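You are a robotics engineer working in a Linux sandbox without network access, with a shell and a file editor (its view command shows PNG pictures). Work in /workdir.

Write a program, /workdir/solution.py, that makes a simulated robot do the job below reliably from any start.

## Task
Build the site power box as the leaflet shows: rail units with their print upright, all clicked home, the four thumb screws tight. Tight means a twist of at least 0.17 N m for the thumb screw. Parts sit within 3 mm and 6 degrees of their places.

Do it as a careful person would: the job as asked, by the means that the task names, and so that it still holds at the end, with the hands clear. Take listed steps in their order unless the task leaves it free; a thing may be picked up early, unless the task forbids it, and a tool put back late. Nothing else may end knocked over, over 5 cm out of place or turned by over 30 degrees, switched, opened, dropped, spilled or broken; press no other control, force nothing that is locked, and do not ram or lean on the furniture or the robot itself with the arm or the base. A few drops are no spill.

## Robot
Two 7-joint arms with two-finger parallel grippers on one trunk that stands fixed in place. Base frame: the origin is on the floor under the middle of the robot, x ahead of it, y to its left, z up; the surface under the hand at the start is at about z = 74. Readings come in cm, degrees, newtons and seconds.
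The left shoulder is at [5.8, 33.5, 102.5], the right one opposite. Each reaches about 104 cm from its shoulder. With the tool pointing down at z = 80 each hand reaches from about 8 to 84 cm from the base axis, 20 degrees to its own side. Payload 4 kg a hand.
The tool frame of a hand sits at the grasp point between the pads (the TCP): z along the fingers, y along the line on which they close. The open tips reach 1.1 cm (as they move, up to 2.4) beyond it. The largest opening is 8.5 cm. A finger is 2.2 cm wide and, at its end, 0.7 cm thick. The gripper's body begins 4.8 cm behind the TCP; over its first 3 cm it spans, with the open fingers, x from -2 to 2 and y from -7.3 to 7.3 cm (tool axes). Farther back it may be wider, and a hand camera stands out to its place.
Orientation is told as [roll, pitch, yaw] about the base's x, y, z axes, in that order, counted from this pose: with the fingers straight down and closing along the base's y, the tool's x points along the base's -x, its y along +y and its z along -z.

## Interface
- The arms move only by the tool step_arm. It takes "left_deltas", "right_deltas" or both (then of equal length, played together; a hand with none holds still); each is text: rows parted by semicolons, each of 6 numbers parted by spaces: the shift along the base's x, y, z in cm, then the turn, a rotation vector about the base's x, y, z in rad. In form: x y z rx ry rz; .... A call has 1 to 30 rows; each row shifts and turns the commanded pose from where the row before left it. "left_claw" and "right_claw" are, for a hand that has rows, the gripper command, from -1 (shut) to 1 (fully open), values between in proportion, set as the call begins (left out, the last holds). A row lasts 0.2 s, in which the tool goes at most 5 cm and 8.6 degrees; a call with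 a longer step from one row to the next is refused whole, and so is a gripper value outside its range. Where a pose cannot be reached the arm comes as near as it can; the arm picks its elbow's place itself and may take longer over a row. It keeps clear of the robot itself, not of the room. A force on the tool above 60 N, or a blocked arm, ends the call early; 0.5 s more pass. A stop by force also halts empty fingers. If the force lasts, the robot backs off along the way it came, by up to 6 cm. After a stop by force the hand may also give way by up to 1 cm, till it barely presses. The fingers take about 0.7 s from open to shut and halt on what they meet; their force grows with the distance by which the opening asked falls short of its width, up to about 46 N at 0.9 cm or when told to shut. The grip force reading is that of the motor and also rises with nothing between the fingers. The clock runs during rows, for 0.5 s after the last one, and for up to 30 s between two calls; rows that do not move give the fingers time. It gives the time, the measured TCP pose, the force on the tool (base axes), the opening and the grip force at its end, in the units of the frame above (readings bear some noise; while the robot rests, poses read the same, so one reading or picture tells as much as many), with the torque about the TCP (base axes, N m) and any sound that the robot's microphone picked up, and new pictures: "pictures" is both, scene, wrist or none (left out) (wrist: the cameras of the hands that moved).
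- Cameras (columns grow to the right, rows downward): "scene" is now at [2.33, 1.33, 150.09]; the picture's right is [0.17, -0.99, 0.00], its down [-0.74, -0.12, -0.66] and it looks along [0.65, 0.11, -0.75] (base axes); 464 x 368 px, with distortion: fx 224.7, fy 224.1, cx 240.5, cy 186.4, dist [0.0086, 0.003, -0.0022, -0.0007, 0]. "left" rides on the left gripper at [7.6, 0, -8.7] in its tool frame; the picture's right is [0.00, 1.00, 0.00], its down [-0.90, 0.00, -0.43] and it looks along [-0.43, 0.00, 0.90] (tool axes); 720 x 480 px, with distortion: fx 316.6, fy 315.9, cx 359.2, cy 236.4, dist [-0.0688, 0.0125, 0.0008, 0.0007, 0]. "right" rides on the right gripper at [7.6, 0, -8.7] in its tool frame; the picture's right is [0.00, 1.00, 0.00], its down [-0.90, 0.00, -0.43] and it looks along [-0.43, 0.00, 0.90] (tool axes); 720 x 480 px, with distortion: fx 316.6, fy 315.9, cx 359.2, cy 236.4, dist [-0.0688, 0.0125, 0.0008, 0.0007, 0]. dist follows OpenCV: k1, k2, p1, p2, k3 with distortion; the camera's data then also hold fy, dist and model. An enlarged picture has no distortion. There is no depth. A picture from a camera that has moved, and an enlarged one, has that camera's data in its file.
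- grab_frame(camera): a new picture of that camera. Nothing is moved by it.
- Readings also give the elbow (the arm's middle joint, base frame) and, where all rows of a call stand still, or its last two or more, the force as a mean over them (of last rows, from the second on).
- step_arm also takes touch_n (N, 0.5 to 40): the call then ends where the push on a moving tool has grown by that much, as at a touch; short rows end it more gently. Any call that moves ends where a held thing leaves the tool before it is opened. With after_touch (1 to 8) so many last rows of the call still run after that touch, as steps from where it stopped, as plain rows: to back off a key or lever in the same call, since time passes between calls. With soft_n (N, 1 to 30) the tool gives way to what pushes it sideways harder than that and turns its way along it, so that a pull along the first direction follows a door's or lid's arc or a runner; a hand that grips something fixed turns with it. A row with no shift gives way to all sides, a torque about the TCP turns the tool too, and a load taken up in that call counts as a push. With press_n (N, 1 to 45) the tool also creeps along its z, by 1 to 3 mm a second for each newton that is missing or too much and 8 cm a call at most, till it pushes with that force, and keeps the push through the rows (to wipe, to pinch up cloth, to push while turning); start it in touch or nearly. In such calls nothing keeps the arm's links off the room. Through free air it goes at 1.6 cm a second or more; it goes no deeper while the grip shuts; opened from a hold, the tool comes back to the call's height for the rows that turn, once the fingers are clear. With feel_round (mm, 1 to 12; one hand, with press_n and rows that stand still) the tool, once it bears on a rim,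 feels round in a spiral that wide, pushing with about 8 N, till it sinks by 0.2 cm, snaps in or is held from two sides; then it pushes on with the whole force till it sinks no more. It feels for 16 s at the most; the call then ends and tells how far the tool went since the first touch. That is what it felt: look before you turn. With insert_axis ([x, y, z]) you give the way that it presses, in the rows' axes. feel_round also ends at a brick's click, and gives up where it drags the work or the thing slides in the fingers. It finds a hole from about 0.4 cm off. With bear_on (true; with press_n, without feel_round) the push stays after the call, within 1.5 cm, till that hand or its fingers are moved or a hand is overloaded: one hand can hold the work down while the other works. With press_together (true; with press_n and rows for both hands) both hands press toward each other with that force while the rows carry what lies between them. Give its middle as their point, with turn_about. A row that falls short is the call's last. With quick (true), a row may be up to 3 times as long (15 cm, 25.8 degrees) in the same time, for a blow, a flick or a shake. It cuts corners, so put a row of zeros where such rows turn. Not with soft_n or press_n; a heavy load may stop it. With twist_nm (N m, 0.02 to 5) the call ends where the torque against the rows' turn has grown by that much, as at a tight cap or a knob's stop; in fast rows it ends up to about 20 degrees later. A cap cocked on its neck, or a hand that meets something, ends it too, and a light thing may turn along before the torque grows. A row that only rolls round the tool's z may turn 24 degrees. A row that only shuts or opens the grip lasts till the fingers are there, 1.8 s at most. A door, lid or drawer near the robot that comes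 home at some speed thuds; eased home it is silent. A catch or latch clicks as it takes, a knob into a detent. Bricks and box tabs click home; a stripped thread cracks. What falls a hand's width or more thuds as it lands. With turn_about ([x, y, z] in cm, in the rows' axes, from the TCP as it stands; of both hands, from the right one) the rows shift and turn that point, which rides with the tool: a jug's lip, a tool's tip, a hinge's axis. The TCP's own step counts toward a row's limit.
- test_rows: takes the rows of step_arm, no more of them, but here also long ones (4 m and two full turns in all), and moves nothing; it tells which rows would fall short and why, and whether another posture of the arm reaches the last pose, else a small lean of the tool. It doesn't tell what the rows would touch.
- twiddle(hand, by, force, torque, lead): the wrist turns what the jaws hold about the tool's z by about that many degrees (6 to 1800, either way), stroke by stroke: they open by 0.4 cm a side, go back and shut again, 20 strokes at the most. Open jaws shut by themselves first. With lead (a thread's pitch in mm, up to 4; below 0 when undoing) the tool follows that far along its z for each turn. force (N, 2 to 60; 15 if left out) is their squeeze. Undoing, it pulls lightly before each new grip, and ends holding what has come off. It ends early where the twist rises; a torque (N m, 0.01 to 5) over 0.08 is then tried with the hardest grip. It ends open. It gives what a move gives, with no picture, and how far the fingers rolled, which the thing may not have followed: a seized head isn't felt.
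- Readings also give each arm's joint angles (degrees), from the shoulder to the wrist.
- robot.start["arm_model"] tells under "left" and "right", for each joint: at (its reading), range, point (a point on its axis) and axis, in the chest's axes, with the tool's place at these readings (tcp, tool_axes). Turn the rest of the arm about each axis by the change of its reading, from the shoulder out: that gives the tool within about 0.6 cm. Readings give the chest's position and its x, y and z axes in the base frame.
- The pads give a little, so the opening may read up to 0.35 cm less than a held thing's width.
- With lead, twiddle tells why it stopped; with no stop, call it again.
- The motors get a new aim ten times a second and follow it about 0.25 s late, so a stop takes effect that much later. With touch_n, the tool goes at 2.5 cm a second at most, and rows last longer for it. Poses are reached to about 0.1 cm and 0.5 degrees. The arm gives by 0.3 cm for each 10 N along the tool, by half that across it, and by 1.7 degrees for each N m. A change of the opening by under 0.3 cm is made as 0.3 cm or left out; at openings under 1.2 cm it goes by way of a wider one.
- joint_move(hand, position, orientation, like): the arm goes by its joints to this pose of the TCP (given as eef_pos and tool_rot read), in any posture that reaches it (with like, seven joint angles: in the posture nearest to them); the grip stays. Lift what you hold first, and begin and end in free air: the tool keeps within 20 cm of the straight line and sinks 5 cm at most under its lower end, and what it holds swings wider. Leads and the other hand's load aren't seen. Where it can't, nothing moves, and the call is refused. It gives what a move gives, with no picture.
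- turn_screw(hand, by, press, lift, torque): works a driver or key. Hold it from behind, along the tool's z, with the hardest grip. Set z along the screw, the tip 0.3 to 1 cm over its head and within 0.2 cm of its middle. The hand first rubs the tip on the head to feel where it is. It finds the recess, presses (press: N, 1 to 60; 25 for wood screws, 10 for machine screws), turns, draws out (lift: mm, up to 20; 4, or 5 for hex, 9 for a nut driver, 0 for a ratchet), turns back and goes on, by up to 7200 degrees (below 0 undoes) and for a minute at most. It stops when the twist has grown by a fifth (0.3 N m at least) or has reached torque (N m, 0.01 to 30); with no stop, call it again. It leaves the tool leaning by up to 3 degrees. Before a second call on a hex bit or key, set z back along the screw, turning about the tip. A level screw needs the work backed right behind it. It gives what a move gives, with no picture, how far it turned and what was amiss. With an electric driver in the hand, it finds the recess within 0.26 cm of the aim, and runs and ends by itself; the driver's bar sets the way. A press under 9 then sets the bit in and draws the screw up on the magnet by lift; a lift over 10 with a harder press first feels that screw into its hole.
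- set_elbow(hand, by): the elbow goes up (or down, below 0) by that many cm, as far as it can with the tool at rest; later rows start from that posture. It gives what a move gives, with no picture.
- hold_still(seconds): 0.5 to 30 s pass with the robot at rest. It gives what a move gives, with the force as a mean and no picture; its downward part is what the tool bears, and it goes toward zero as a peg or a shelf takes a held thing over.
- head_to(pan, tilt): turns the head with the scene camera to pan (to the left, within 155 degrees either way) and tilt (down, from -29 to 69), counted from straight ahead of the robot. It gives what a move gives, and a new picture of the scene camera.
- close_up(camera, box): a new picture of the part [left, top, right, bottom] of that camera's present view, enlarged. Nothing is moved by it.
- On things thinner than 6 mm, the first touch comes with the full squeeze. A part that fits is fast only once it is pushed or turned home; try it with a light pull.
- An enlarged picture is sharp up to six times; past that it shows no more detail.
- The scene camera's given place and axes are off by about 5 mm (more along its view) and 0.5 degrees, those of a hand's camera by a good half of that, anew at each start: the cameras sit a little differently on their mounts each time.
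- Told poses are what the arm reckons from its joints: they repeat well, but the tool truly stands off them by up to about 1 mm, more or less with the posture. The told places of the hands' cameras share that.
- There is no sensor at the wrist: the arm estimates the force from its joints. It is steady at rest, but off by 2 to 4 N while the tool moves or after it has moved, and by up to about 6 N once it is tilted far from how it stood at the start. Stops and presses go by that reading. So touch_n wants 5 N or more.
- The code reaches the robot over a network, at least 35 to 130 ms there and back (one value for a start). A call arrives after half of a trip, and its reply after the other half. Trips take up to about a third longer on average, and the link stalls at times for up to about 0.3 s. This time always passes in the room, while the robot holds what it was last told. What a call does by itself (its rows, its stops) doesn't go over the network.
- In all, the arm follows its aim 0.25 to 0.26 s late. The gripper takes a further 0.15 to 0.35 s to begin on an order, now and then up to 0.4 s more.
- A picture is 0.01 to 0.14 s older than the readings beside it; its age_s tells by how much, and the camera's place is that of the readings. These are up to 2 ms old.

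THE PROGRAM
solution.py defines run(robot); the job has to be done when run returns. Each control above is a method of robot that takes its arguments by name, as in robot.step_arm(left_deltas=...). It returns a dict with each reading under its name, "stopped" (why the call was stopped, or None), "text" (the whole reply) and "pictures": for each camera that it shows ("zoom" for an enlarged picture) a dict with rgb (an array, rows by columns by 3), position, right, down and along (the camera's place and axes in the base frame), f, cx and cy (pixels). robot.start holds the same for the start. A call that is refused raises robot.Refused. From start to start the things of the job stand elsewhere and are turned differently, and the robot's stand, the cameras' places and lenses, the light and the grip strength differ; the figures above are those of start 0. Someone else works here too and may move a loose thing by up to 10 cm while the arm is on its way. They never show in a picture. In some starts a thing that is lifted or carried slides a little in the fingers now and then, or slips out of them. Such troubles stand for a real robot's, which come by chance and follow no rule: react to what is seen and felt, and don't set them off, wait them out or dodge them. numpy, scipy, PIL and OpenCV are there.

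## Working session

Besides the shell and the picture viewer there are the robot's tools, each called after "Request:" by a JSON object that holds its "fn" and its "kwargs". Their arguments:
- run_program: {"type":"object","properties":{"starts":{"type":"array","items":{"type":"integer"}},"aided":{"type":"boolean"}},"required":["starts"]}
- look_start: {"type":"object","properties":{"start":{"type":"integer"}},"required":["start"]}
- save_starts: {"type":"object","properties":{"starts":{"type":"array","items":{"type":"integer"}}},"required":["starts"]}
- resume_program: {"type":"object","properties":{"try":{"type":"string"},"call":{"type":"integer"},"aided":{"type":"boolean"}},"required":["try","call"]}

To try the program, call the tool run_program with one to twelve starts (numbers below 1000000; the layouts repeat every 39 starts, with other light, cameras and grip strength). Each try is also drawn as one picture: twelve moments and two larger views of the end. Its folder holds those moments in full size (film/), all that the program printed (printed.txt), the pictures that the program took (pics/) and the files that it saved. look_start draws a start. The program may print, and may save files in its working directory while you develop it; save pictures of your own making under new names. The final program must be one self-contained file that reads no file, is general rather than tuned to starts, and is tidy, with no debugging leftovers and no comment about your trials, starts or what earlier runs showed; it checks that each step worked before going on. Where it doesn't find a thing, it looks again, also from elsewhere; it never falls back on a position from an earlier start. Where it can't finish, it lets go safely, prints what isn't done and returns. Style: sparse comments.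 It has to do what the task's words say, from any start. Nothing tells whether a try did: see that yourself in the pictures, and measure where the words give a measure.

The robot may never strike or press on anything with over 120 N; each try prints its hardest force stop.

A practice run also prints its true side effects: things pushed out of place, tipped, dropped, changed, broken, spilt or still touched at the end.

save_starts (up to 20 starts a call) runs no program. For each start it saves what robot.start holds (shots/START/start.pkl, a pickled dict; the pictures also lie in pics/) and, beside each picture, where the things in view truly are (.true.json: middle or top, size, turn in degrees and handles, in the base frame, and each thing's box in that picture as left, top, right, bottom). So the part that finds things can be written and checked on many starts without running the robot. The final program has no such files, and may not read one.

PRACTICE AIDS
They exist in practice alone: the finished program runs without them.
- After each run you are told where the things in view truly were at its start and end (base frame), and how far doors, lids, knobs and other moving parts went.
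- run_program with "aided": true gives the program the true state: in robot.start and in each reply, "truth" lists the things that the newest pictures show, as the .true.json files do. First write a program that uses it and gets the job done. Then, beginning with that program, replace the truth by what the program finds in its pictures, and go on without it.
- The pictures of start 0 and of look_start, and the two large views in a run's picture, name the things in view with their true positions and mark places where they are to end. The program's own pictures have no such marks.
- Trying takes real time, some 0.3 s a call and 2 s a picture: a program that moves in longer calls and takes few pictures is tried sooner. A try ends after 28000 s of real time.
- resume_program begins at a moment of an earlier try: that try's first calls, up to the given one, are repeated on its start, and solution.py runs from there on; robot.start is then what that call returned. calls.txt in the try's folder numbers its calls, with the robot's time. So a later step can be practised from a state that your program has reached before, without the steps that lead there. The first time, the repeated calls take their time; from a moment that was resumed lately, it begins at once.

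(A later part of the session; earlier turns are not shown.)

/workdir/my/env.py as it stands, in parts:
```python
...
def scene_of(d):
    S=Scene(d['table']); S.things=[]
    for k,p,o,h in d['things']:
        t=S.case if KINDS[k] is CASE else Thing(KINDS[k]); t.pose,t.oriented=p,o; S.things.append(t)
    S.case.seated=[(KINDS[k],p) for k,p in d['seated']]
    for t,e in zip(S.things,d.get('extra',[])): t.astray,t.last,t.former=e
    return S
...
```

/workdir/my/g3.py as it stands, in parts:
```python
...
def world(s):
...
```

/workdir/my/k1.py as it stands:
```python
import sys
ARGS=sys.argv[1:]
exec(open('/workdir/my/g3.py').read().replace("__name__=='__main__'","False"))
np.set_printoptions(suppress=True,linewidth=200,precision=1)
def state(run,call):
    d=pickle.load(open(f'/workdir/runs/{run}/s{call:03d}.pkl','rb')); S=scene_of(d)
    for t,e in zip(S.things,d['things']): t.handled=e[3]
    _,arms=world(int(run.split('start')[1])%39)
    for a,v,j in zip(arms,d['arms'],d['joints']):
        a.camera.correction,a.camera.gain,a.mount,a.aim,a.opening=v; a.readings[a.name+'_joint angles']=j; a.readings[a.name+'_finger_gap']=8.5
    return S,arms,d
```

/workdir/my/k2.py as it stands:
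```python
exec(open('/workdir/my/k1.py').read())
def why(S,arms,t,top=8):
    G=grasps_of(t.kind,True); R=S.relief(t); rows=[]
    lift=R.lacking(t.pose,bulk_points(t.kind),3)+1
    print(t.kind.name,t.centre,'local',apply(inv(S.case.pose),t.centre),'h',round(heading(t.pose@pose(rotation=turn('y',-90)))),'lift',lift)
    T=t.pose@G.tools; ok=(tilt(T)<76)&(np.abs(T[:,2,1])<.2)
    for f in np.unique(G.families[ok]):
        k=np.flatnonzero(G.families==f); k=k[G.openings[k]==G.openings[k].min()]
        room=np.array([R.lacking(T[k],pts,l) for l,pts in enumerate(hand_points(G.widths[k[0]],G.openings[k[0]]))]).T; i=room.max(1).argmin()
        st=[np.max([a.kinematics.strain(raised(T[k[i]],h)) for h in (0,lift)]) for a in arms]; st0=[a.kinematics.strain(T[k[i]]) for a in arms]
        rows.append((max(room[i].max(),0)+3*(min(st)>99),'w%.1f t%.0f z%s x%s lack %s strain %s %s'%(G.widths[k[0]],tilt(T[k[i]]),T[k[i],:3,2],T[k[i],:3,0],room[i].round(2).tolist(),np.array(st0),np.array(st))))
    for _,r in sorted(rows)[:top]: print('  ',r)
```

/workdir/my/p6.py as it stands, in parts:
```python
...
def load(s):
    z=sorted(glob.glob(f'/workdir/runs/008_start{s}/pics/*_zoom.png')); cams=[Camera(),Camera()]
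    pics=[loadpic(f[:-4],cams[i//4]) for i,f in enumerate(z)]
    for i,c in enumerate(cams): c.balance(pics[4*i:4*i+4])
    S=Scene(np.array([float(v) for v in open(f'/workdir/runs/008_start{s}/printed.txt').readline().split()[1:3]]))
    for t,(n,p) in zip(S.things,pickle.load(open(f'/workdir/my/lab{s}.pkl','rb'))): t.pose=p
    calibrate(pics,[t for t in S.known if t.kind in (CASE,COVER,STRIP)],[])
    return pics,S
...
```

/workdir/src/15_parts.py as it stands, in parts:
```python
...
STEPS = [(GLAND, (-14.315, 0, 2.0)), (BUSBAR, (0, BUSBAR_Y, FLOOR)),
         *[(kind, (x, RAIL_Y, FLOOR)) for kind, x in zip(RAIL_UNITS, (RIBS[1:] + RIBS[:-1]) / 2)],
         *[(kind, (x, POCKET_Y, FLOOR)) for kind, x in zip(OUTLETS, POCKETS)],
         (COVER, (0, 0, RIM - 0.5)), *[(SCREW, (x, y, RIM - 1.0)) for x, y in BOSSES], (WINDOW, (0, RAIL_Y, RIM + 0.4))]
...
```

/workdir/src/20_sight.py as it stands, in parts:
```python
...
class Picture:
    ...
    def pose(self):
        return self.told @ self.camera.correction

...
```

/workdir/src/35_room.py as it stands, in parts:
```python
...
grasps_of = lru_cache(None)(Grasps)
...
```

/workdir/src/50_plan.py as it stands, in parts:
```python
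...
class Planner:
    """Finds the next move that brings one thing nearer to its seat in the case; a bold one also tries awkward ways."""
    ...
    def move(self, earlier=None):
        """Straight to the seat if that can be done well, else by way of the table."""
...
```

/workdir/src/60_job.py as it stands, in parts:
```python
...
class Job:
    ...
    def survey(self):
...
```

Request:
{"fn": "run_program", "kwargs": {"starts": [111,112,113,114,115,116,117,127,97,105,121,134]}}

```text
start 111: the program ran to its end; ended at 146 s after 48 calls; force stops 0; side effects: none; picture: runs/025_start111/film.png
truly, at the start (base frame, cm): power box case middle [60.0, 10.0, 76.7], turned -90.0 degrees; copper busbar middle [51.5, 29.1, 75.4], turned 178.0 degrees; cable gland middle [39.3, 28.9, 75.7], turned -16.0 degrees; power box cover middle [73.9, 48.7, 76.2], turned -24.0 degrees; main switch middle [74.8, -5.9, 75.8], turned 1.0 degrees; earth leakage trip middle [48.0, -37.0, 75.8], turned -63.0 degrees; surge arrester middle [83.2, -18.5, 74.9], turned 63.0 degrees; supply lamp middle [72.9, -26.6, 74.9], turned 141.0 degrees; circuit breaker middle [62.4, -9.2, 74.9], turned 69.0 degrees; circuit breaker middle [39.0, 10.9, 74.9], turned 64.0 degrees; circuit breaker middle [56.8, -19.8, 74.9], turned 180.0 degrees; neutral block middle [62.3, -41.7, 74.9], turned 115.0 degrees; earth block middle [46.3, -15.6, 74.9], turned -115.0 degrees; yellow site outlet middle [37.6, -10.1, 76.6], turned -96.0 degrees; blue site outlet middle [64.6, -17.8, 76.6], turned 104.0 degrees; blue site outlet middle [46.5, -24.9, 76.6], turned -55.0 degrees
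truly, at the end (base frame, cm): power box case middle [60.0, 10.0, 76.7], turned -90.0 degrees; copper busbar middle [51.5, 29.1, 75.4], turned 178.0 degrees; cable gland middle [39.3, 28.9, 75.7], turned -16.0 degrees; power box cover middle [73.9, 48.7, 76.2], turned -24.0 degrees; main switch middle [62.3, -30.5, 75.8], turned -90.0 degrees; earth leakage trip middle [48.0, -37.0, 75.8], turned -63.0 degrees; surge arrester middle [83.2, -18.5, 74.9], turned 63.0 degrees; supply lamp middle [72.9, -26.6, 74.9], turned 141.0 degrees; circuit breaker middle [62.4, -9.2, 74.9], turned 69.0 degrees; circuit breaker middle [39.0, 10.9, 74.9], turned 64.0 degrees; circuit breaker middle [56.8, -19.8, 74.9], turned 180.0 degrees; neutral block middle [62.3, -41.7, 74.9], turned 115.0 degrees; earth block middle [46.3, -15.6, 74.9], turned -115.0 degrees; yellow site outlet middle [37.6, -10.1, 76.6], turned -96.0 degrees; blue site outlet middle [64.6, -17.8, 76.6], turned 104.0 degrees; blue site outlet middle [46.5, -24.9, 76.6], turned -55.0 degrees
lost []
calls 48 cpu 180 real 757

start 112: the program ran to its end; ended at 49 s after 28 calls; force stops 0; side effects: none; picture: runs/025_start112/film.png
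truly, at the start (base frame, cm): power box case middle [55.0, 0.0, 76.7], turned -90.0 degrees; copper busbar middle [34.7, 1.4, 75.4], turned -93.0 degrees; cable gland middle [41.8, 9.2, 75.7], turned -4.0 degrees; power box cover middle [58.7, 37.7, 76.2], turned -87.0 degrees; main switch middle [69.7, 1.7, 75.8], turned -19.0 degrees; earth leakage trip middle [40.3, -50.8, 75.8], turned 8.0 degrees; surge arrester middle [44.0, -28.5, 74.9], turned 2.0 degrees; supply lamp middle [59.0, -32.2, 74.9], turned -14.0 degrees; circuit breaker middle [69.7, -15.3, 74.9], turned 6.0 degrees; circuit breaker middle [70.3, -38.3, 74.9], turned 152.0 degrees; circuit breaker middle [32.1, -35.4, 74.9], turned 154.0 degrees; neutral block middle [48.1, -38.5, 74.9], turned 52.0 degrees; earth block middle [60.2, -50.0, 74.9], turned -110.0 degrees; yellow site outlet middle [43.4, -19.8, 76.6], turned -16.0 degrees; blue site outlet middle [31.4, -16.3, 76.6], turned 180.0 degrees; blue site outlet middle [58.1, -42.1, 76.6], turned -161.0 degrees
truly, at the end (base frame, cm): power box case middle [55.0, 0.0, 76.7], turned -90.0 degrees; copper busbar middle [34.7, 1.4, 75.4], turned -93.0 degrees; cable gland middle [41.8, 9.2, 75.7], turned -4.0 degrees; power box cover middle [58.7, 37.7, 76.2], turned -87.0 degrees; main switch middle [69.7, 1.7, 75.8], turned -19.0 degrees; earth leakage trip middle [40.3, -50.8, 75.8], turned 8.0 degrees; surge arrester middle [44.0, -28.5, 74.9], turned 2.0 degrees; supply lamp middle [59.0, -32.2, 74.9], turned -14.0 degrees; circuit breaker middle [69.7, -15.3, 74.9], turned 6.0 degrees; circuit breaker middle [70.3, -38.3, 74.9], turned 152.0 degrees; circuit breaker middle [32.1, -35.4, 74.9], turned 154.0 degrees; neutral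 block middle [48.1, -38.5, 74.9], turned 52.0 degrees; earth block middle [60.2, -50.0, 74.9], turned -110.0 degrees; yellow site outlet middle [43.4, -19.8, 76.6], turned -16.0 degrees; blue site outlet middle [31.4, -16.3, 76.6], turned 180.0 degrees; blue site outlet middle [58.1, -42.1, 76.6], turned -161.0 degrees
lost []
calls 28 cpu 104 real 620

start 113: the program ran to its end; ended at 39 s after 24 calls; force stops 0; side effects: none; picture: runs/025_start113/film.png
truly, at the start (base frame, cm): power box case middle [65.0, 0.0, 76.7], turned -90.0 degrees; copper busbar middle [45.7, -1.8, 75.4], turned -90.0 degrees; cable gland middle [49.8, 16.4, 75.7], turned 158.0 degrees; power box cover middle [68.7, 38.2, 76.2], turned -95.0 degrees; main switch middle [79.0, -15.7, 75.8], turned -176.0 degrees; earth leakage trip middle [77.7, -26.2, 75.8], turned 119.0 degrees; surge arrester middle [76.7, -52.1, 74.9], turned 39.0 degrees; supply lamp middle [72.0, -37.3, 74.9], turned -42.0 degrees; circuit breaker middle [53.5, -48.5, 74.9], turned 30.0 degrees; circuit breaker middle [60.9, -29.4, 74.9], turned -155.0 degrees; circuit breaker middle [63.4, -20.5, 74.9], turned -77.0 degrees; neutral block middle [43.8, -46.0, 74.9], turned 89.0 degrees; earth block middle [88.5, -38.9, 74.9], turned -166.0 degrees; yellow site outlet middle [60.8, -50.9, 76.6], turned 108.0 degrees; blue site outlet middle [45.5, -34.4, 76.6], turned 70.0 degrees; blue site outlet middle [57.0, -37.8, 76.6], turned 58.0 degrees
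truly, at the end (base frame, cm): power box case middle [65.0, 0.0, 76.7], turned -90.0 degrees; copper busbar middle [45.7, -1.8, 75.4], turned -90.0 degrees; cable gland middle [49.8, 16.4, 75.7], turned 158.0 degrees; power box cover middle [68.7, 38.2, 76.2], turned -95.0 degrees; main switch middle [79.0, -15.7, 75.8], turned -176.0 degrees; earth leakage trip middle [77.7, -26.2, 75.8], turned 119.0 degrees; surge arrester middle [76.7, -52.1, 74.9], turned 39.0 degrees; supply lamp middle [72.0, -37.3, 74.9], turned -42.0 degrees; circuit breaker middle [53.5, -48.5, 74.9], turned 30.0 degrees; circuit breaker middle [60.9, -29.4, 74.9], turned -155.0 degrees; circuit breaker middle [63.4, -20.5, 74.9], turned -77.0 degrees; neutral block middle [43.8, -46.0, 74.9], turned 89.0 degrees; earth block middle [88.5, -38.9, 74.9], turned -166.0 degrees; yellow site outlet middle [60.8, -50.9, 76.6], turned 108.0 degrees; blue site outlet middle [45.5, -34.4, 76.6], turned 70.0 degrees; blue site outlet middle [57.0, -37.8, 76.6], turned 58.0 degrees
lost []
calls 24 cpu 104 real 605

start 114: the program did not end by itself; ended at 50 s after 28 calls; force stops 0; side effects: none; picture: runs/025_start114/film.png
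truly, at the start (base frame, cm): power box case middle [61.3, 5.0, 76.7], turned -90.0 degrees; copper busbar middle [39.1, 2.5, 75.4], turned -95.0 degrees; cable gland middle [38.5, 18.1, 75.7], turned 94.0 degrees; power box cover middle [69.3, 43.2, 76.2], turned -111.0 degrees; main switch middle [73.9, -17.2, 75.8], turned 69.0 degrees; earth leakage trip middle [61.3, -23.5, 75.8], turned -24.0 degrees; surge arrester middle [63.1, -51.8, 74.9], turned 33.0 degrees; supply lamp middle [49.6, -51.0, 74.9], turned 160.0 degrees; circuit breaker middle [38.8, -14.6, 74.9], turned 4.0 degrees; circuit breaker middle [36.6, -33.2, 74.9], turned -125.0 degrees; circuit breaker middle [51.2, -22.0, 74.9], turned -176.0 degrees; neutral block middle [74.2, -29.3, 74.9], turned 75.0 degrees; earth block middle [88.6, -33.2, 74.9], turned -22.0 degrees; yellow site outlet middle [49.1, -32.6, 76.6], turned -98.0 degrees; blue site outlet middle [62.8, -38.3, 76.6], turned -127.0 degrees; blue site outlet middle [48.9, -41.4, 76.6], turned -170.0 degrees
truly, at the end (base frame, cm): power box case middle [61.3, 5.0, 76.7], turned -90.0 degrees; copper busbar middle [39.1, 2.5, 75.4], turned -95.0 degrees; cable gland middle [38.5, 18.1, 75.7], turned 94.0 degrees; power box cover middle [69.3, 43.2, 76.2], turned -111.0 degrees; main switch middle [73.9, -17.2, 75.8], turned 69.0 degrees; earth leakage trip middle [61.3, -23.5, 75.8], turned -24.0 degrees; surge arrester middle [63.1, -51.8, 74.9], turned 33.0 degrees; supply lamp middle [49.6, -51.0, 74.9], turned 160.0 degrees; circuit breaker middle [38.8, -14.6, 74.9], turned 4.0 degrees; circuit breaker middle [36.6, -33.2, 74.9], turned -125.0 degrees; circuit breaker middle [51.2, -22.0, 74.9], turned -176.0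 degrees; neutral block middle [74.2, -29.3, 74.9], turned 75.0 degrees; earth block middle [88.6, -33.2, 74.9], turned -22.0 degrees; yellow site outlet middle [49.1, -32.6, 76.6], turned -98.0 degrees; blue site outlet middle [62.8, -38.3, 76.6], turned -127.0 degrees; blue site outlet middle [48.9, -41.4, 76.6], turned -170.0 degrees

start 115: the program ran to its end; ended at 88 s after 36 calls; force stops 0; side effects: none; picture: runs/025_start115/film.png
truly, at the start (base frame, cm): power box case middle [68.5, 8.5, 76.7], turned -92.0 degrees; copper busbar middle [46.5, 16.1, 75.4], turned -93.0 degrees; cable gland middle [49.5, 36.9, 75.7], turned -108.0 degrees; power box cover middle [81.2, 48.3, 76.2], turned 160.0 degrees; main switch middle [75.3, -26.3, 75.8], turned -177.0 degrees; earth leakage trip middle [88.8, -21.1, 75.8], turned -85.0 degrees; surge arrester middle [66.3, -28.5, 74.9], turned -57.0 degrees; supply lamp middle [68.5, -16.5, 74.9], turned -90.0 degrees; circuit breaker middle [67.1, -10.7, 77.4], turned -85.0 degrees; circuit breaker middle [58.9, -20.5, 74.9], turned -176.0 degrees; circuit breaker middle [56.8, -42.7, 74.9], turned -95.0 degrees; neutral block middle [86.7, -30.1, 74.9], turned 92.0 degrees; earth block middle [68.1, -37.5, 74.9], turned 99.0 degrees; yellow site outlet middle [50.6, -11.4, 77.9], turned -73.0 degrees; blue site outlet middle [50.3, -20.7, 76.6], turned -3.0 degrees; blue site outlet middle [49.2, -29.1, 76.6], turned 87.0 degrees
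truly, at the end (base frame, cm): power box case middle [68.5, 8.5, 76.7], turned -92.0 degrees; copper busbar middle [46.5, 16.1, 75.4], turned -93.0 degrees; cable gland middle [49.5, 36.9, 75.7], turned -108.0 degrees; power box cover middle [81.2, 48.3, 76.2], turned 160.0 degrees; main switch middle [75.3, -26.3, 75.8], turned -177.0 degrees; earth leakage trip middle [88.8, -21.1, 75.8], turned -85.0 degrees; surge arrester middle [66.3, -28.5, 74.9], turned -57.0 degrees; supply lamp middle [68.5, -16.5, 74.9], turned -90.0 degrees; circuit breaker middle [67.1, -10.7, 77.4], turned -85.0 degrees; circuit breaker middle [58.9, -20.5, 74.9], turned -176.0 degrees; circuit breaker middle [56.8, -42.7, 74.9], turned -95.0 degrees; neutral block middle [86.7, -30.1, 74.9], turned 92.0 degrees; earth block middle [68.1, -37.5, 74.9], turned 99.0 degrees; yellow site outlet middle [50.6, -11.4, 77.9], turned -73.0 degrees; blue site outlet middle [50.3, -20.7, 76.6], turned -3.0 degrees; blue site outlet middle [49.2, -29.1, 76.6], turned 87.0 degrees
lost []
calls 36 cpu 107 real 637

start 116: the program ran to its end; ended at 92 s after 36 calls; force stops 0; side effects: none; picture: runs/025_start116/film.png
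truly, at the start (base frame, cm): power box case middle [70.0, -5.0, 76.7], turned -90.0 degrees; copper busbar middle [46.7, -4.5, 75.4], turned 94.0 degrees; cable gland middle [48.6, 33.4, 75.7], turned 5.0 degrees; power box cover middle [77.3, 29.3, 76.2], turned -95.0 degrees; main switch middle [76.5, -53.0, 75.8], turned -26.0 degrees; earth leakage trip middle [66.1, -60.1, 75.8], turned 8.0 degrees; surge arrester middle [93.5, -35.2, 74.9], turned 23.0 degrees; supply lamp middle [57.5, -28.2, 74.9], turned 171.0 degrees; circuit breaker middle [77.3, -35.4, 74.9], turned -152.0 degrees; circuit breaker middle [68.9, -25.5, 74.9], turned 149.0 degrees; circuit breaker middle [65.9, -40.6, 74.9], turned -90.0 degrees; neutral block middle [55.2, -58.0, 74.9], turned -160.0 degrees; earth block middle [45.7, -53.3, 74.9], turned 178.0 degrees; yellow site outlet middle [49.1, -21.0, 76.6], turned 95.0 degrees; blue site outlet middle [48.9, -32.0, 76.6], turned 83.0 degrees; blue site outlet middle [52.0, -43.6, 76.6], turned 23.0 degrees
truly, at the end (base frame, cm): power box case middle [70.0, -5.0, 76.7], turned -90.0 degrees; copper busbar middle [46.7, -4.5, 75.4], turned 94.0 degrees; cable gland middle [48.6, 33.4, 75.7], turned 5.0 degrees; power box cover middle [77.3, 29.3, 76.2], turned -95.0 degrees; main switch middle [76.5, -53.0, 75.8], turned -26.0 degrees; earth leakage trip middle [66.1, -60.1, 75.8], turned 8.0 degrees; surge arrester middle [93.5, -35.2, 74.9], turned 23.0 degrees; supply lamp middle [57.5, -28.2, 74.9], turned 171.0 degrees; circuit breaker middle [77.3, -35.4, 74.9], turned -152.0 degrees; circuit breaker middle [68.9, -25.5, 74.9], turned 149.0 degrees; circuit breaker middle [65.9, -40.6, 74.9], turned -90.0 degrees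; neutral block middle [55.2, -58.0, 74.9], turned -160.0 degrees; earth block middle [45.7, -53.3, 74.9], turned 178.0 degrees; yellow site outlet middle [49.1, -21.0, 76.6], turned 95.0 degrees; blue site outlet middle [48.9, -32.0, 76.6], turned 83.0 degrees; blue site outlet middle [52.0, -43.6, 76.6], turned 23.0 degrees
lost []
calls 36 cpu 107 real 636

start 117: the program did not end by itself; ended at 44 s after 26 calls; force stops 0; side effects: none; picture: runs/025_start117/film.png
truly, at the start (base frame, cm): power box case middle [70.0, 15.0, 76.7], turned -90.0 degrees; copper busbar middle [52.7, 13.7, 75.4], turned 83.0 degrees; cable gland middle [52.0, 28.7, 75.7], turned 169.0 degrees; power box cover middle [86.4, 46.8, 76.2], turned -172.0 degrees; main switch middle [74.4, -8.1, 75.8], turned -46.0 degrees; earth leakage trip middle [83.4, 14.9, 75.8], turned 1.0 degrees; surge arrester middle [58.8, -15.2, 74.9], turned -180.0 degrees; supply lamp middle [87.0, -31.3, 74.9], turned -43.0 degrees; circuit breaker middle [66.1, -14.2, 74.9], turned 6.0 degrees; circuit breaker middle [48.6, -26.8, 74.9], turned -5.0 degrees; circuit breaker middle [88.4, -20.2, 74.9], turned -143.0 degrees; neutral block middle [62.3, -23.8, 77.0], turned -72.0 degrees; earth block middle [73.4, -28.8, 74.9], turned 176.0 degrees; yellow site outlet middle [59.1, -4.9, 77.9], turned -75.0 degrees; blue site outlet middle [50.2, -11.9, 76.6], turned 9.0 degrees; blue site outlet middle [56.6, -35.8, 76.6], turned 2.0 degrees
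truly, at the end (base frame, cm): power box case middle [70.0, 15.0, 76.7], turned -90.0 degrees; copper busbar middle [52.7, 13.7, 75.4], turned 83.0 degrees; cable gland middle [52.0, 28.7, 75.7], turned 169.0 degrees; power box cover middle [86.4, 46.8, 76.2], turned -172.0 degrees; main switch middle [74.4, -8.1, 75.8], turned -46.0 degrees; earth leakage trip middle [83.4, 14.9, 75.8], turned 1.0 degrees; surge arrester middle [58.8, -15.2, 74.9], turned -180.0 degrees; supply lamp middle [87.0, -31.3, 74.9], turned -43.0 degrees; circuit breaker middle [66.1, -14.2, 74.9], turned 6.0 degrees; circuit breaker middle [48.6, -26.8, 74.9], turned -5.0 degrees; circuit breaker middle [88.4, -20.2, 74.9], turned -143.0 degrees; neutral block middle [62.3, -23.8, 77.0], turned -72.0 degrees; earth block middle [73.4, -28.8, 74.9], turned 176.0 degrees; yellow site outlet middle [59.1, -4.9, 77.9], turned -75.0 degrees; blue site outlet middle [50.2, -11.9, 76.6], turned 9.0 degrees; blue site outlet middle [56.6, -35.8, 76.6], turned 2.0 degrees

start 127: the program did not end by itself; ended at 50 s after 29 calls; force stops 0; side effects: none; picture: runs/025_start127/film.png
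truly, at the start (base frame, cm): power box case middle [60.1, 1.6, 76.7], turned 91.0 degrees; copper busbar middle [33.7, 0.7, 75.4], turned 104.0 degrees; cable gland middle [35.3, 43.6, 75.7], turned 8.0 degrees; power box cover middle [58.3, 41.7, 76.2], turned 87.0 degrees; main switch middle [35.8, -29.5, 75.8], turned 176.0 degrees; earth leakage trip middle [36.1, -19.6, 75.8], turned 86.0 degrees; surge arrester middle [71.0, -49.8, 74.9], turned 167.0 degrees; supply lamp middle [65.0, -35.8, 74.9], turned -171.0 degrees; circuit breaker middle [53.2, -16.7, 77.4], turned -85.0 degrees; circuit breaker middle [61.8, -26.8, 77.4], turned -61.0 degrees; circuit breaker middle [49.3, -55.2, 74.9], turned -12.0 degrees; neutral block middle [54.7, -36.1, 74.9], turned 13.0 degrees; earth block middle [73.9, -18.5, 74.9], turned -75.0 degrees; yellow site outlet middle [45.8, -31.8, 76.6], turned -78.0 degrees; blue site outlet middle [38.8, -46.0, 76.6], turned -4.0 degrees; blue site outlet middle [35.7, -38.7, 77.9], turned -92.0 degrees
truly, at the end (base frame, cm): power box case middle [60.1, 1.6, 76.7], turned 91.0 degrees; copper busbar middle [33.7, 0.7, 75.4], turned 104.0 degrees; cable gland middle [35.3, 43.6, 75.7], turned 8.0 degrees; power box cover middle [58.3, 41.7, 76.2], turned 87.0 degrees; main switch middle [35.8, -29.5, 75.8], turned 176.0 degrees; earth leakage trip middle [36.1, -19.6, 75.8], turned 86.0 degrees; surge arrester middle [71.0, -49.8, 74.9], turned 167.0 degrees; supply lamp middle [65.0, -35.8, 74.9], turned -171.0 degrees; circuit breaker middle [53.2, -16.7, 77.4], turned -85.0 degrees; circuit breaker middle [61.8, -26.8, 77.4], turned -61.0 degrees; circuit breaker middle [49.3, -55.2, 74.9], turned -12.0 degrees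; neutral block middle [54.7, -36.1, 74.9], turned 13.0 degrees; earth block middle [73.9, -18.5, 74.9], turned -75.0 degrees; yellow site outlet middle [45.8, -31.8, 76.6], turned -78.0 degrees; blue site outlet middle [38.8, -46.0, 76.6], turned -4.0 degrees; blue site outlet middle [35.7, -38.7, 77.9], turned -92.0 degrees

start 97: the program ran to its end; ended at 50 s after 29 calls; force stops 0; side effects: none; picture: runs/025_start97/film.png
truly, at the start (base frame, cm): power box case middle [53.0, 6.0, 76.7], turned -95.0 degrees; copper busbar middle [39.9, 6.9, 75.4], turned -85.0 degrees; cable gland middle [37.1, 21.2, 75.7], turned -2.0 degrees; power box cover middle [60.1, 39.5, 76.2], turned -7.0 degrees; main switch middle [33.3, -9.7, 75.8], turned 137.0 degrees; earth leakage trip middle [56.7, -46.7, 75.8], turned -62.0 degrees; surge arrester middle [31.9, -43.3, 74.9], turned -130.0 degrees; supply lamp middle [43.2, -25.9, 74.9], turned -17.0 degrees; circuit breaker middle [49.0, -13.5, 77.4], turned -105.0 degrees; circuit breaker middle [51.3, -19.7, 74.9], turned 144.0 degrees; circuit breaker middle [42.7, -43.2, 74.9], turned -28.0 degrees; neutral block middle [69.9, -32.2, 74.9], turned -159.0 degrees; earth block middle [57.8, -33.9, 74.9], turned -76.0 degrees; yellow site outlet middle [61.0, -20.3, 76.6], turned 13.0 degrees; blue site outlet middle [33.3, -22.9, 76.6], turned -178.0 degrees; blue site outlet middle [41.7, -34.5, 76.7], turned -73.0 degrees
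truly, at the end (base frame, cm): power box case middle [53.0, 6.0, 76.7], turned -95.0 degrees; copper busbar middle [39.9, 6.9, 75.4], turned -85.0 degrees; cable gland middle [37.1, 21.2, 75.7], turned -2.0 degrees; power box cover middle [60.1, 39.5, 76.2], turned -7.0 degrees; main switch middle [33.3, -9.7, 75.8], turned 137.0 degrees; earth leakage trip middle [56.7, -46.7, 75.8], turned -62.0 degrees; surge arrester middle [31.9, -43.3, 74.9], turned -130.0 degrees; supply lamp middle [43.2, -25.9, 74.9], turned -17.0 degrees; circuit breaker middle [49.0, -13.5, 77.4], turned -105.0 degrees; circuit breaker middle [51.3, -19.7, 74.9], turned 144.0 degrees; circuit breaker middle [42.7, -43.2, 74.9], turned -28.0 degrees; neutral block middle [69.9, -32.2, 74.9], turned -159.0 degrees; earth block middle [57.8, -33.9, 74.9], turned -76.0 degrees; yellow site outlet middle [61.0, -20.3, 76.6], turned 13.0 degrees; blue site outlet middle [33.3, -22.9, 76.6], turned -178.0 degrees; blue site outlet middle [41.7, -34.5, 76.7], turned -73.0 degrees
lost []
calls 29 cpu 106 real 614

start 105: the program did not end by itself; ended at 47 s after 28 calls; force stops 0; side effects: none; picture: runs/025_start105/film.png
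truly, at the start (base frame, cm): power box case middle [57.9, 7.7, 76.7], turned 171.0 degrees; copper busbar middle [34.1, -0.3, 75.4], turned 111.0 degrees; cable gland middle [33.4, 26.9, 75.7], turned 7.0 degrees; power box cover middle [63.8, 39.9, 76.2], turned -49.0 degrees; main switch middle [66.5, -15.5, 75.8], turned -3.0 degrees; earth leakage trip middle [52.4, -48.4, 75.8], turned 110.0 degrees; surge arrester middle [60.7, -37.9, 74.9], turned 74.0 degrees; supply lamp middle [73.8, -41.6, 74.9], turned 112.0 degrees; circuit breaker middle [56.4, -10.7, 77.4], turned -81.0 degrees; circuit breaker middle [59.0, -27.4, 74.9], turned 4.0 degrees; circuit breaker middle [39.0, -54.3, 74.9], turned -136.0 degrees; neutral block middle [39.6, -25.8, 74.9], turned 43.0 degrees; earth block middle [52.4, -18.4, 74.9], turned -96.0 degrees; yellow site outlet middle [70.6, -31.3, 76.6], turned 14.0 degrees; blue site outlet middle [67.4, -52.4, 76.6], turned -83.0 degrees; blue site outlet middle [34.4, -39.4, 77.9], turned -93.0 degrees
truly, at the end (base frame, cm): power box case middle [57.9, 7.7, 76.7], turned 171.0 degrees; copper busbar middle [34.1, -0.3, 75.4], turned 111.0 degrees; cable gland middle [33.4, 26.9, 75.7], turned 7.0 degrees; power box cover middle [63.8, 39.9, 76.2], turned -49.0 degrees; main switch middle [66.5, -15.5, 75.8], turned -3.0 degrees; earth leakage trip middle [52.4, -48.4, 75.8], turned 110.0 degrees; surge arrester middle [60.7, -37.9, 74.9], turned 74.0 degrees; supply lamp middle [73.8, -41.6, 74.9], turned 112.0 degrees; circuit breaker middle [56.4, -10.7, 77.4], turned -81.0 degrees; circuit breaker middle [59.0, -27.4, 74.9], turned 4.0 degrees; circuit breaker middle [39.0, -54.3, 74.9], turned -136.0 degrees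; neutral block middle [39.6, -25.8, 74.9], turned 43.0 degrees; earth block middle [52.4, -18.4, 74.9], turned -96.0 degrees; yellow site outlet middle [70.6, -31.3, 76.6], turned 14.0 degrees; blue site outlet middle [67.4, -52.4, 76.6], turned -83.0 degrees; blue site outlet middle [34.4, -39.4, 77.9], turned -93.0 degrees

start 121: the program ran to its end; ended at 93 s after 38 calls; force stops 0; side effects: none; picture: runs/025_start121/film.png
truly, at the start (base frame, cm): power box case middle [65.0, 15.0, 76.7], turned -90.0 degrees; copper busbar middle [45.0, 15.0, 75.4], turned -90.0 degrees; cable gland middle [82.0, 12.9, 75.7], turned -11.0 degrees; power box cover middle [67.1, 54.5, 76.2], turned -101.0 degrees; main switch middle [70.5, -9.8, 75.8], turned 29.0 degrees; earth leakage trip middle [84.8, -14.4, 75.8], turned 2.0 degrees; surge arrester middle [71.9, -22.1, 74.9], turned 102.0 degrees; supply lamp middle [69.7, -32.0, 74.9], turned 19.0 degrees; circuit breaker middle [42.7, -10.5, 74.9], turned 2.0 degrees; circuit breaker middle [79.6, -1.9, 74.9], turned 172.0 degrees; circuit breaker middle [47.1, -0.1, 74.9], turned 73.0 degrees; neutral block middle [49.0, -15.3, 74.9], turned 168.0 degrees; earth block middle [56.6, -25.5, 74.9], turned 73.0 degrees; yellow site outlet middle [59.1, -13.7, 76.6], turned -125.0 degrees; blue site outlet middle [44.5, -36.9, 76.6], turned 89.0 degrees; blue site outlet middle [46.9, -26.6, 76.6], turned -21.0 degrees
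truly, at the end (base frame, cm): power box case middle [65.0, 15.0, 76.7], turned -90.0 degrees; copper busbar middle [45.0, 15.0, 75.4], turned -90.0 degrees; cable gland middle [74.1, 34.1, 75.7], turned -60.0 degrees; power box cover middle [67.1, 54.5, 76.2], turned -101.0 degrees; main switch middle [70.5, -9.8, 75.8], turned 29.0 degrees; earth leakage trip middle [84.8, -14.4, 75.8], turned 2.0 degrees; surge arrester middle [71.9, -22.1, 74.9], turned 102.0 degrees; supply lamp middle [69.7, -32.0, 74.9], turned 19.0 degrees; circuit breaker middle [42.7, -10.5, 74.9], turned 2.0 degrees; circuit breaker middle [79.6, -1.9, 74.9], turned 172.0 degrees; circuit breaker middle [47.1, -0.1, 74.9], turned 73.0 degrees; neutral block middle [49.0, -15.3, 74.9], turned 168.0 degrees; earth block middle [56.6, -25.5, 74.9], turned 73.0 degrees; yellow site outlet middle [59.1, -13.7, 76.6], turned -125.0 degrees; blue site outlet middle [44.5, -36.9, 76.6], turned 89.0 degrees; blue site outlet middle [46.9, -26.6, 76.6], turned -21.0 degrees
lost []
calls 38 cpu 133 real 650

start 134: the program ran to its end; ended at 160 s after 64 calls; force stops 0; side effects: none; picture: runs/025_start134/film.png
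truly, at the start (base frame, cm): power box case middle [65.0, 0.0, 76.7], turned -90.0 degrees; copper busbar middle [44.5, 1.5, 75.4], turned -100.0 degrees; cable gland middle [62.6, 19.0, 75.7], turned 83.0 degrees; power box cover middle [82.1, 35.7, 76.2], turned -9.0 degrees; main switch middle [71.7, -22.3, 77.4], turned -94.0 degrees; earth leakage trip middle [72.0, -28.0, 77.4], turned -90.0 degrees; surge arrester middle [66.7, -36.0, 74.9], turned -7.0 degrees; supply lamp middle [81.8, -27.5, 74.9], turned -11.0 degrees; circuit breaker middle [45.8, -51.4, 74.9], turned -65.0 degrees; circuit breaker middle [46.0, -28.0, 74.9], turned 37.0 degrees; circuit breaker middle [77.9, -42.7, 74.9], turned -134.0 degrees; neutral block middle [64.0, -51.5, 74.9], turned 18.0 degrees; earth block middle [60.8, -20.7, 74.9], turned -59.0 degrees; yellow site outlet middle [49.1, -15.0, 76.6], turned -60.0 degrees; blue site outlet middle [54.9, -46.7, 76.6], turned -96.0 degrees; blue site outlet middle [45.6, -40.0, 76.6], turned -176.0 degrees
truly, at the end (base frame, cm): power box case middle [65.0, 0.0, 76.7], turned -90.0 degrees; copper busbar middle [44.5, 1.5, 75.4], turned -100.0 degrees; cable gland middle [62.6, 19.0, 75.7], turned 83.0 degrees; power box cover middle [82.1, 35.7, 76.2], turned -9.0 degrees; main switch middle [71.7, -22.3, 77.4], turned -94.0 degrees; earth leakage trip middle [72.0, -28.0, 77.4], turned -90.0 degrees; surge arrester middle [66.7, -36.0, 74.9], turned -7.0 degrees; supply lamp middle [81.8, -27.5, 74.9], turned -11.0 degrees; circuit breaker middle [45.8, -51.4, 74.9], turned -65.0 degrees; circuit breaker middle [46.0, -28.0, 74.9], turned 37.0 degrees; circuit breaker middle [77.9, -42.7, 74.9], turned -134.0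 degrees; neutral block middle [64.0, -51.5, 74.9], turned 18.0 degrees; earth block middle [60.8, -20.7, 74.9], turned -59.0 degrees; yellow site outlet middle [49.1, -15.0, 76.6], turned -60.0 degrees; blue site outlet middle [54.9, -46.7, 76.6], turned -96.0 degrees; blue site outlet middle [45.6, -40.0, 76.6], turned -176.0 degrees
lost []
calls 64 cpu 128 real 696
```

```bash
cd /workdir; for s in 114 117 127 105; do echo "--- $s"; cat runs/025_start$s/printed.txt | tail -5; tail -2 runs/025_start$s/log.txt | cut -c1-250; tail -2 runs/025_start$s/calls.txt | cut -c1-200; ls runs/025_start$s | tr '\n' ' '; echo; done; cat /sys/fs/cgroup/memory.events /sys/fs/cgroup/memory.peak /sys/fs/cgroup/memory.max 2>&1; dmesg 2>/dev/null | tail -5; free -m
```

```text
--- 114
 cam [0.92 0.99 1.02] [ 0.06  0.26 -0.05] [-0.  -0.2  0.2]
 cam [0.98 1.06 1.1 ] [-0.03  0.22  0.15] [ 0.3 -0.2 -0.2]
27 49.4 s step_arm
28 49.5 s close_up
calls.txt film film.png log.txt p005.pkl p007.pkl p009.pkl p011.pkl p013.pkl p015.pkl p018.pkl p020.pkl p022.pkl p024.pkl p026.pkl p028.pkl pics printed.txt solution.py survey.pkl 
--- 117
 cam [1.   0.97 0.98] [-0.1  -0.18  0.24] [-0.3 -0.1 -0. ]
 cam [1.09 1.05 1.03] [ 0.05 -0.09  0.81] [-0.   0.1  0. ]
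25 43.5 s step_arm
26 43.6 s close_up
calls.txt film film.png log.txt p005.pkl p007.pkl p009.pkl p011.pkl p013.pkl p016.pkl p018.pkl p020.pkl p022.pkl p024.pkl p026.pkl pics printed.txt solution.py survey.pkl 
--- 127
 cam [0.95 0.97 0.96] [-0.17  0.11  0.35] [-0.2  0.2 -0. ]
 cam [1.01 1.05 1.06] [-0.07  0.35 -0.9 ] [-0.  -0.2 -0.2]
28 50.3 s step_arm
29 50.3 s close_up
calls.txt film film.png log.txt p006.pkl p008.pkl p010.pkl p012.pkl p014.pkl p016.pkl p019.pkl p021.pkl p023.pkl p025.pkl p027.pkl p029.pkl pics printed.txt solution.py survey.pkl 
--- 105
 cam [0.94 1.   1.05] [ 0.15 -0.    0.21] [-0.1 -0.1  0.2]
 cam [1.08 1.14 1.19] [ 0.14 -0.1   0.1 ] [-0. -0. -0.]
27 47.3 s step_arm
28 47.4 s close_up
calls.txt film film.png log.txt p005.pkl p007.pkl p009.pkl p011.pkl p013.pkl p015.pkl p018.pkl p020.pkl p022.pkl p024.pkl p026.pkl p028.pkl pics printed.txt solution.py survey.pkl 
cat: /sys/fs/cgroup/memory.events: No such file or directory
cat: /sys/fs/cgroup/memory.peak: No such file or directory
cat: /sys/fs/cgroup/memory.max: No such file or directory
               total        used        free      shared  buff/cache   available
Mem:            3984         322        3738          13          96        3662
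Swap:              0           0           0
```

```bash
cd /workdir; for s in 111 112 113 115 116 97 121 134; do echo "--- $s"; grep "TAKE\|FAILED\|NOTE\|Lclaw=-1\|Rclaw=-1" runs/025_start$s/log.txt | cut -c1-170; done
```

```text
--- 111
NOTE TIGHT thumb screw [75.05  3.43 75.1 ] t90 h-123
TAKE main switch right cost 10.0 w4.4 tilt 15/15 [71.48 -5.94 75.8 ] t90 h117  -> [ 62.29 -27.2   75.8 ] t90 h27
#32 113s step_ Rdeltas=1 Rclaw=-1.0 | [ 73.68 -10.17  76.72] t15 F[ 0.  0. -0.] g4.39  
NOTE TIGHT thumb screw [75.12  3.36 75.1 ] t90 h-125
TAKE thumb screw right cost 8.7 w4.0 tilt 23/23 [75.09  3.4  75.1 ] t90 h-124  -> [76.47  2.79 75.1 ] t90 h-95
#44 141s step_ Rdeltas=1 Rclaw=-1.0 | [73.64  1.74 76.68] t23 F[-2.  0.  0.] g2.20  
NOTE lost@46 thumb 0.94
FAILED the fingers did not close on the thumb screw
NOTE search@48 thumb:0.67[75  2 75]
NOTE FREE thumb screw [76.76  1.3  75.1 ] t90 h162
--- 112
--- 113
--- 115
NOTE TIGHT thumb screw [82.75 11.13 75.1 ] t90 h-95
TAKE thumb screw left cost 6.4 w3.8 tilt 23/23 [82.87 11.09 75.1 ] t90 h-95  -> [80.23 30.83 75.1 ] t90 h-127
#29 81s step_ Ldeltas=1 Lclaw=-1.0 | [81.94  9.33 76.66] t23 F[ 1.  1. -0.] g3.80  
NOTE FREE thumb screw [80.3  30.77 75.1 ] t90 h-127
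--- 116
NOTE TIGHT thumb screw [85.33 -1.08 75.1 ] t90 h49
TAKE thumb screw left cost 9.8 w4.0 tilt 30/30 [85.36 -1.1  75.1 ] t90 h47  -> [53.17  6.94 75.1 ] t90 h169
#29 82s step_ Ldeltas=1 Lclaw=-1.0 | [85.66  1.1  76.56] t30 F[-1.  1. -0.] g3.90  
NOTE FREE thumb screw [53.17  6.89 75.1 ] t90 h169
--- 97
--- 121
NOTE TIGHT cable gland [82.07 12.95 74.  ] t0 h169
TAKE cable gland left cost 6.3 w3.8 tilt 23/23 [82.08 12.89 74.  ] t0 h169  -> [74.1 34.1 74. ] t0 h120
#31 82s step_ Ldeltas=1 Lclaw=-1.0 | [81.62 12.98 77.34] t23 F[ 1. -0. -0.] g3.81  
NOTE FREE cable gland [74.24 34.11 74.  ] t0 h120
NOTE TIGHT thumb screw [54.99 16.41 75.1 ] t90 h98
FAILED no way to take the thumb screw
NOTE TIGHT thumb screw [54.99 16.41 75.1 ] t90 h98
FAILED no way to take the thumb screw
NOTE TIGHT thumb screw [54.99 16.41 75.1 ] t90 h98
FAILED no way to take the thumb screw
NOTE TIGHT thumb screw [54.99 16.41 75.1 ] t90 h98
FAILED no way to take the thumb screw
--- 134
NOTE TIGHT thumb screw [77.65 21.7  75.1 ] t90 h-100
TAKE thumb screw left cost 6.6 w4.0 tilt 8/8 [77.77 21.68 75.1 ] t90 h-99  -> [71.26 20.42 75.1 ] t90 h110
#29 81s step_ Ldeltas=1 Lclaw=-1.0 | [77.52 19.7  76.71] t8 F[ 1.  2. -1.] g3.92  
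NOTE FREE thumb screw [71.27 20.41 75.1 ] t90 h110
NOTE TIGHT thumb screw [79.25 -8.19 75.1 ] t90 h-121
TAKE thumb screw right cost 9.8 w4.0 tilt 15/15 [79.46 -8.27 75.1 ] t90 h-123  -> [ 52.19 -25.13  75.1 ] t90 h-61
#42 115s step_ Rdeltas=1 Rclaw=-1.0 | [ 78.28 -10.03  76.76] t15 F[0. 0. 1.] g2.40  
NOTE FREE thumb screw [ 52.1  -25.25  75.1 ] t90 h-61
NOTE TIGHT thumb screw [53.26 13.55 75.1 ] t90 h-94
TAKE thumb screw left cost 5.0 w3.8 tilt 0/0 [53.36 13.52 75.1 ] t90 h-92  -> [49.46 13.3  75.1 ] t90 h86
#57 148s step_ Ldeltas=1 Lclaw=-1.0 | [53.29 11.58 76.67] t0 F[ 2. -0. -2.] g3.80  
NOTE FREE thumb screw [49.41 13.23 75.1 ] t90 h86
```

```bash
cd /workdir; cat src/10_shape.py | sed -n 40,121p; cat > /tmp/k.py <<'E'
exec(open('/workdir/my/k2.py').read())
import tracemalloc
tracemalloc.start()
for k in dict.fromkeys(k for k,_ in STEPS):
  for sp in (False,True):
    tracemalloc.reset_peak(); t=time.time(); G=grasps_of(k,sp); print(k.name,sp,len(G),'%.0fMB %.1fs'%(tracemalloc.get_traced_memory()[1]/1e6,time.time()-t))
d=pickle.load(open(f'/workdir/runs/025_start114/survey.pkl','rb')); S=scene_of(d); _,arms=world(114%39)
for t in [t for t in S.known if t.kind.holds]:
  for bold in (False,True):
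    tracemalloc.reset_peak(); t0=time.time(); Planner(S, arms, t, pose(dict(STEPS)[t.kind]),bold=bold).move(); print('move',t.kind.name,bold,'%.0fMB %.1fs'%(tracemalloc.get_traced_memory()[1]/1e6,time.time()-t0))
E
python /tmp/k.py
```

```text
            hull = ConvexHull(points)
            own, face = np.unique(hull.equations.round(5) + 0.0, axis=0, return_inverse=True)
            face = face.ravel()
            for i, k in zip(*np.nonzero(face[:, None] < face[hull.neighbors])):
                edges.append(points[np.delete(hull.simplices[i], k)])
                faces.append((len(planes) + face[i], len(planes) + face[hull.neighbors[i, k]]))
            planes += list(own)
            owners += [index] * len(own)
            self.solids.append(points[hull.vertices])
        self.planes, self.owner = np.array(planes, np.float32), np.array(owners)
        self.edges, self.faces = np.array(edges), np.array(faces)
        self.first = np.searchsorted(self.owner, np.arange(len(solids)))
        self.material = np.array([MATERIALS.index(m) if m else -1 for m, _ in solids])
        self.hollow = self.material < 0
        self.sharp = np.sum(self.planes[self.faces[:, 0], :3] * self.planes[self.faces[:, 1], :3], 1) < 0.8
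        points = np.vstack([p for m, p in solids if m])
        self.corners = points[ConvexHull(points).vertices]
        self.centre = (points.min(0) + points.max(0)) / 2
        self.radius = np.linalg.norm(points - self.centre, axis=1).max()

    def clearance(self, points):
        """Roughly how far points lie outside the shape."""
        heights = np.tensordot(self.planes[:, :3], points, (1, -1)) + self.planes[:, 3].reshape(-1, *[1] * (points.ndim - 1))
        return np.maximum.reduceat(heights, self.first)[~self.hollow].min(0)

    def cast(self, eye, targets):
        """Along rays from the eye: depth (1 at the target), material and surface normal."""
        height = -(self.planes[:, :3] @ eye.astype(np.float32) + self.planes[:, 3])
        slope = self.planes[:, :3] @ (targets - eye).T.astype(np.float32)
        slope[np.abs(slope) < 1e-9] = 1e-9
        t = height[:, None] / slope
        enter = np.maximum.reduceat(np.where(slope < 0, t, -1e9), self.first)
        leave = np.minimum.reduceat(np.where(slope > 0, t, 1e9), self.first)
        for h in np.flatnonzero(self.hollow):
            inside = (enter >= enter[h]) & (enter < leave[h]) & ~self.hollow[:, None]
            enter = np.where(inside, leave[h], enter)
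        enter = np.where((enter < leave) & (enter > 0) & ~self.hollow[:, None], enter, np.inf)
        solid, depth = enter.argmin(0), enter.min(0)
        sign = np.where(self.hollow[self.owner], -1, 1)[:, None]
        plane = ((t == depth) & (slope * sign < 0)).argmax(0)
        return depth, self.material[solid], (self.planes[:, :3] * sign)[plane]

    @lru_cache(64)
    def surface(self, count):
        """About count points spread over the outside, with their materials and normals."""
        random, found = np.random.default_rng(0), []
        for direction in unit(random.normal(size=(40, 3))):
            eye, targets = self.centre + 50 * self.radius * direction, self.centre + self.radius * random.uniform(-1, 1, (count, 3))
            depth, material, normal = self.cast(eye, targets)
            hit = np.isfinite(depth)
            found.append((eye + depth[hit, None] * (targets[hit] - eye), material[hit], normal[hit]))
        points, material, normal = map(np.concatenate, zip(*found))
        chosen = random.permutation(len(points))[:count]
        return np.float32(points[chosen]), material[chosen], np.float32(normal[chosen])

    def outline(self, eye, spacing):
        """Points on the edges that may show from the eye, with their directions."""
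        facing = (self.planes[:, :3] @ eye + self.planes[:, 3] > 0)[self.faces]
        hollow = self.hollow[self.owner[self.faces[:, 0]]]
        chosen = np.flatnonzero(np.where(hollow, self.sharp, (facing[:, 0] != facing[:, 1]) | (facing[:, 0] & self.sharp)))
        start, along = self.edges[chosen, 0], self.edges[chosen, 1] - self.edges[chosen, 0]
        counts = (np.linalg.norm(along, axis=1) / spacing + chosen * 0.618 % 1).astype(int)
        edge = np.repeat(np.arange(len(chosen)), counts)
        share = (np.arange(len(edge)) - np.repeat(counts.cumsum() - counts, counts) + 0.5) / counts[edge]
        return start[edge] + share[:, None] * along[edge], unit(along[edge])


def cast(parts, eye, targets):
    """What rays meet first among (shape, pose) pairs and the table: depth, material, normal, part index."""
    rays = targets - eye
    depth = (TABLE_Z - eye[2]) / np.minimum(rays[:, 2], -1e-6)
    material, owner, normal = np.zeros(len(rays), int), np.full(len(rays), -1), np.tile(Z, (len(rays), 1))
    for index, (shape, at) in enumerate(parts):
        near = np.flatnonzero(np.linalg.norm(np.cross(unit(rays), apply(at, shape.centre) - eye), axis=1) < shape.radius)
        if len(near):
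            d, m, n = shape.cast(apply(inv(at), eye), apply(inv(at), targets[near]))
            hit = d < depth[near]
            near = near[hit]
            depth[near], material[near], normal[near], owner[near] = d[hit], m[hit], n[hit] @ at[:3, :3].T, index
    return depth, material, normal, owner


cable gland False 1008 43MB 0.4s
cable gland True 10316 65MB 4.3s
busbar False 984 34MB 0.4s
busbar True 1808 36MB 0.7s
main switch False 6340 116MB 6.2s
main switch True 24220 138MB 17.4s
earth leakage trip False 6340 155MB 5.8s
earth leakage trip True 24220 178MB 16.6s
surge arrester False 5084 138MB 2.6s
surge arrester True 21476 203MB 11.0s
supply lamp False 5084 169MB 2.7s
supply lamp True 21476 233MB 10.7s
circuit breaker False 5084 199MB 2.8s
circuit breaker True 21476 270MB 11.2s
neutral block False 5084 230MB 2.9s
neutral block True 21476 295MB 11.1s
earth block False 5084 261MB 2.7s
earth block True 21476 325MB 11.1s
yellow outlet False 7992 842MB 13.0s
yellow outlet True 27112 858MB 31.0s
blue outlet False 7992 884MB 12.3s
blue outlet True 27112 900MB 29.2s
cover False 560 401MB 0.3s
cover True 1024 402MB 0.5s
thumb screw False 5008 356MB 1.1s
thumb screw True 15580 362MB 3.4s
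window False 856 401MB 0.5s
window True 1608 402MB 0.8s
move cable gland False 378MB 0.2s
move cable gland True 417MB 0.6s
move busbar False 375MB 0.2s
move busbar True 385MB 0.3s
move main switch False 410MB 0.8s
move main switch True 454MB 1.2s
move earth leakage trip False 410MB 0.5s
move earth leakage trip True 454MB 1.6s
move surge arrester False 414MB 0.4s
move surge arrester True 437MB 1.5s
move supply lamp False 414MB 0.6s
move supply lamp True 437MB 1.0s
move circuit breaker False 414MB 0.5s
move circuit breaker True 437MB 1.0s
move circuit breaker False 402MB 0.4s
move circuit breaker True 437MB 1.0s
move circuit breaker False 402MB 0.6s
move circuit breaker True 437MB 0.9s
move neutral block False 414MB 0.6s
move neutral block True 437MB 5.3s
move earth block False 414MB 0.5s
move earth block True 437MB 1.1s
move yellow outlet False 417MB 0.8s
move yellow outlet True 476MB 1.5s
move blue outlet False 417MB 0.7s
move blue outlet True 476MB 1.4s
move blue outlet False 417MB 0.7s
move blue outlet True 476MB 1.3s
move cover False 372MB 0.2s
move cover True 379MB 0.2s
move thumb screw False 377MB 0.2s
move thumb screw True 444MB 0.5s
move thumb screw False 377MB 0.2s
move thumb screw True 444MB 0.5s
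move thumb screw False 377MB 0.2s
move thumb screw True 444MB 0.4s
move thumb screw False 414MB 1.4s
move thumb screw True 444MB 0.5s
move window False 377MB 0.2s
move window True 389MB 0.3s
```

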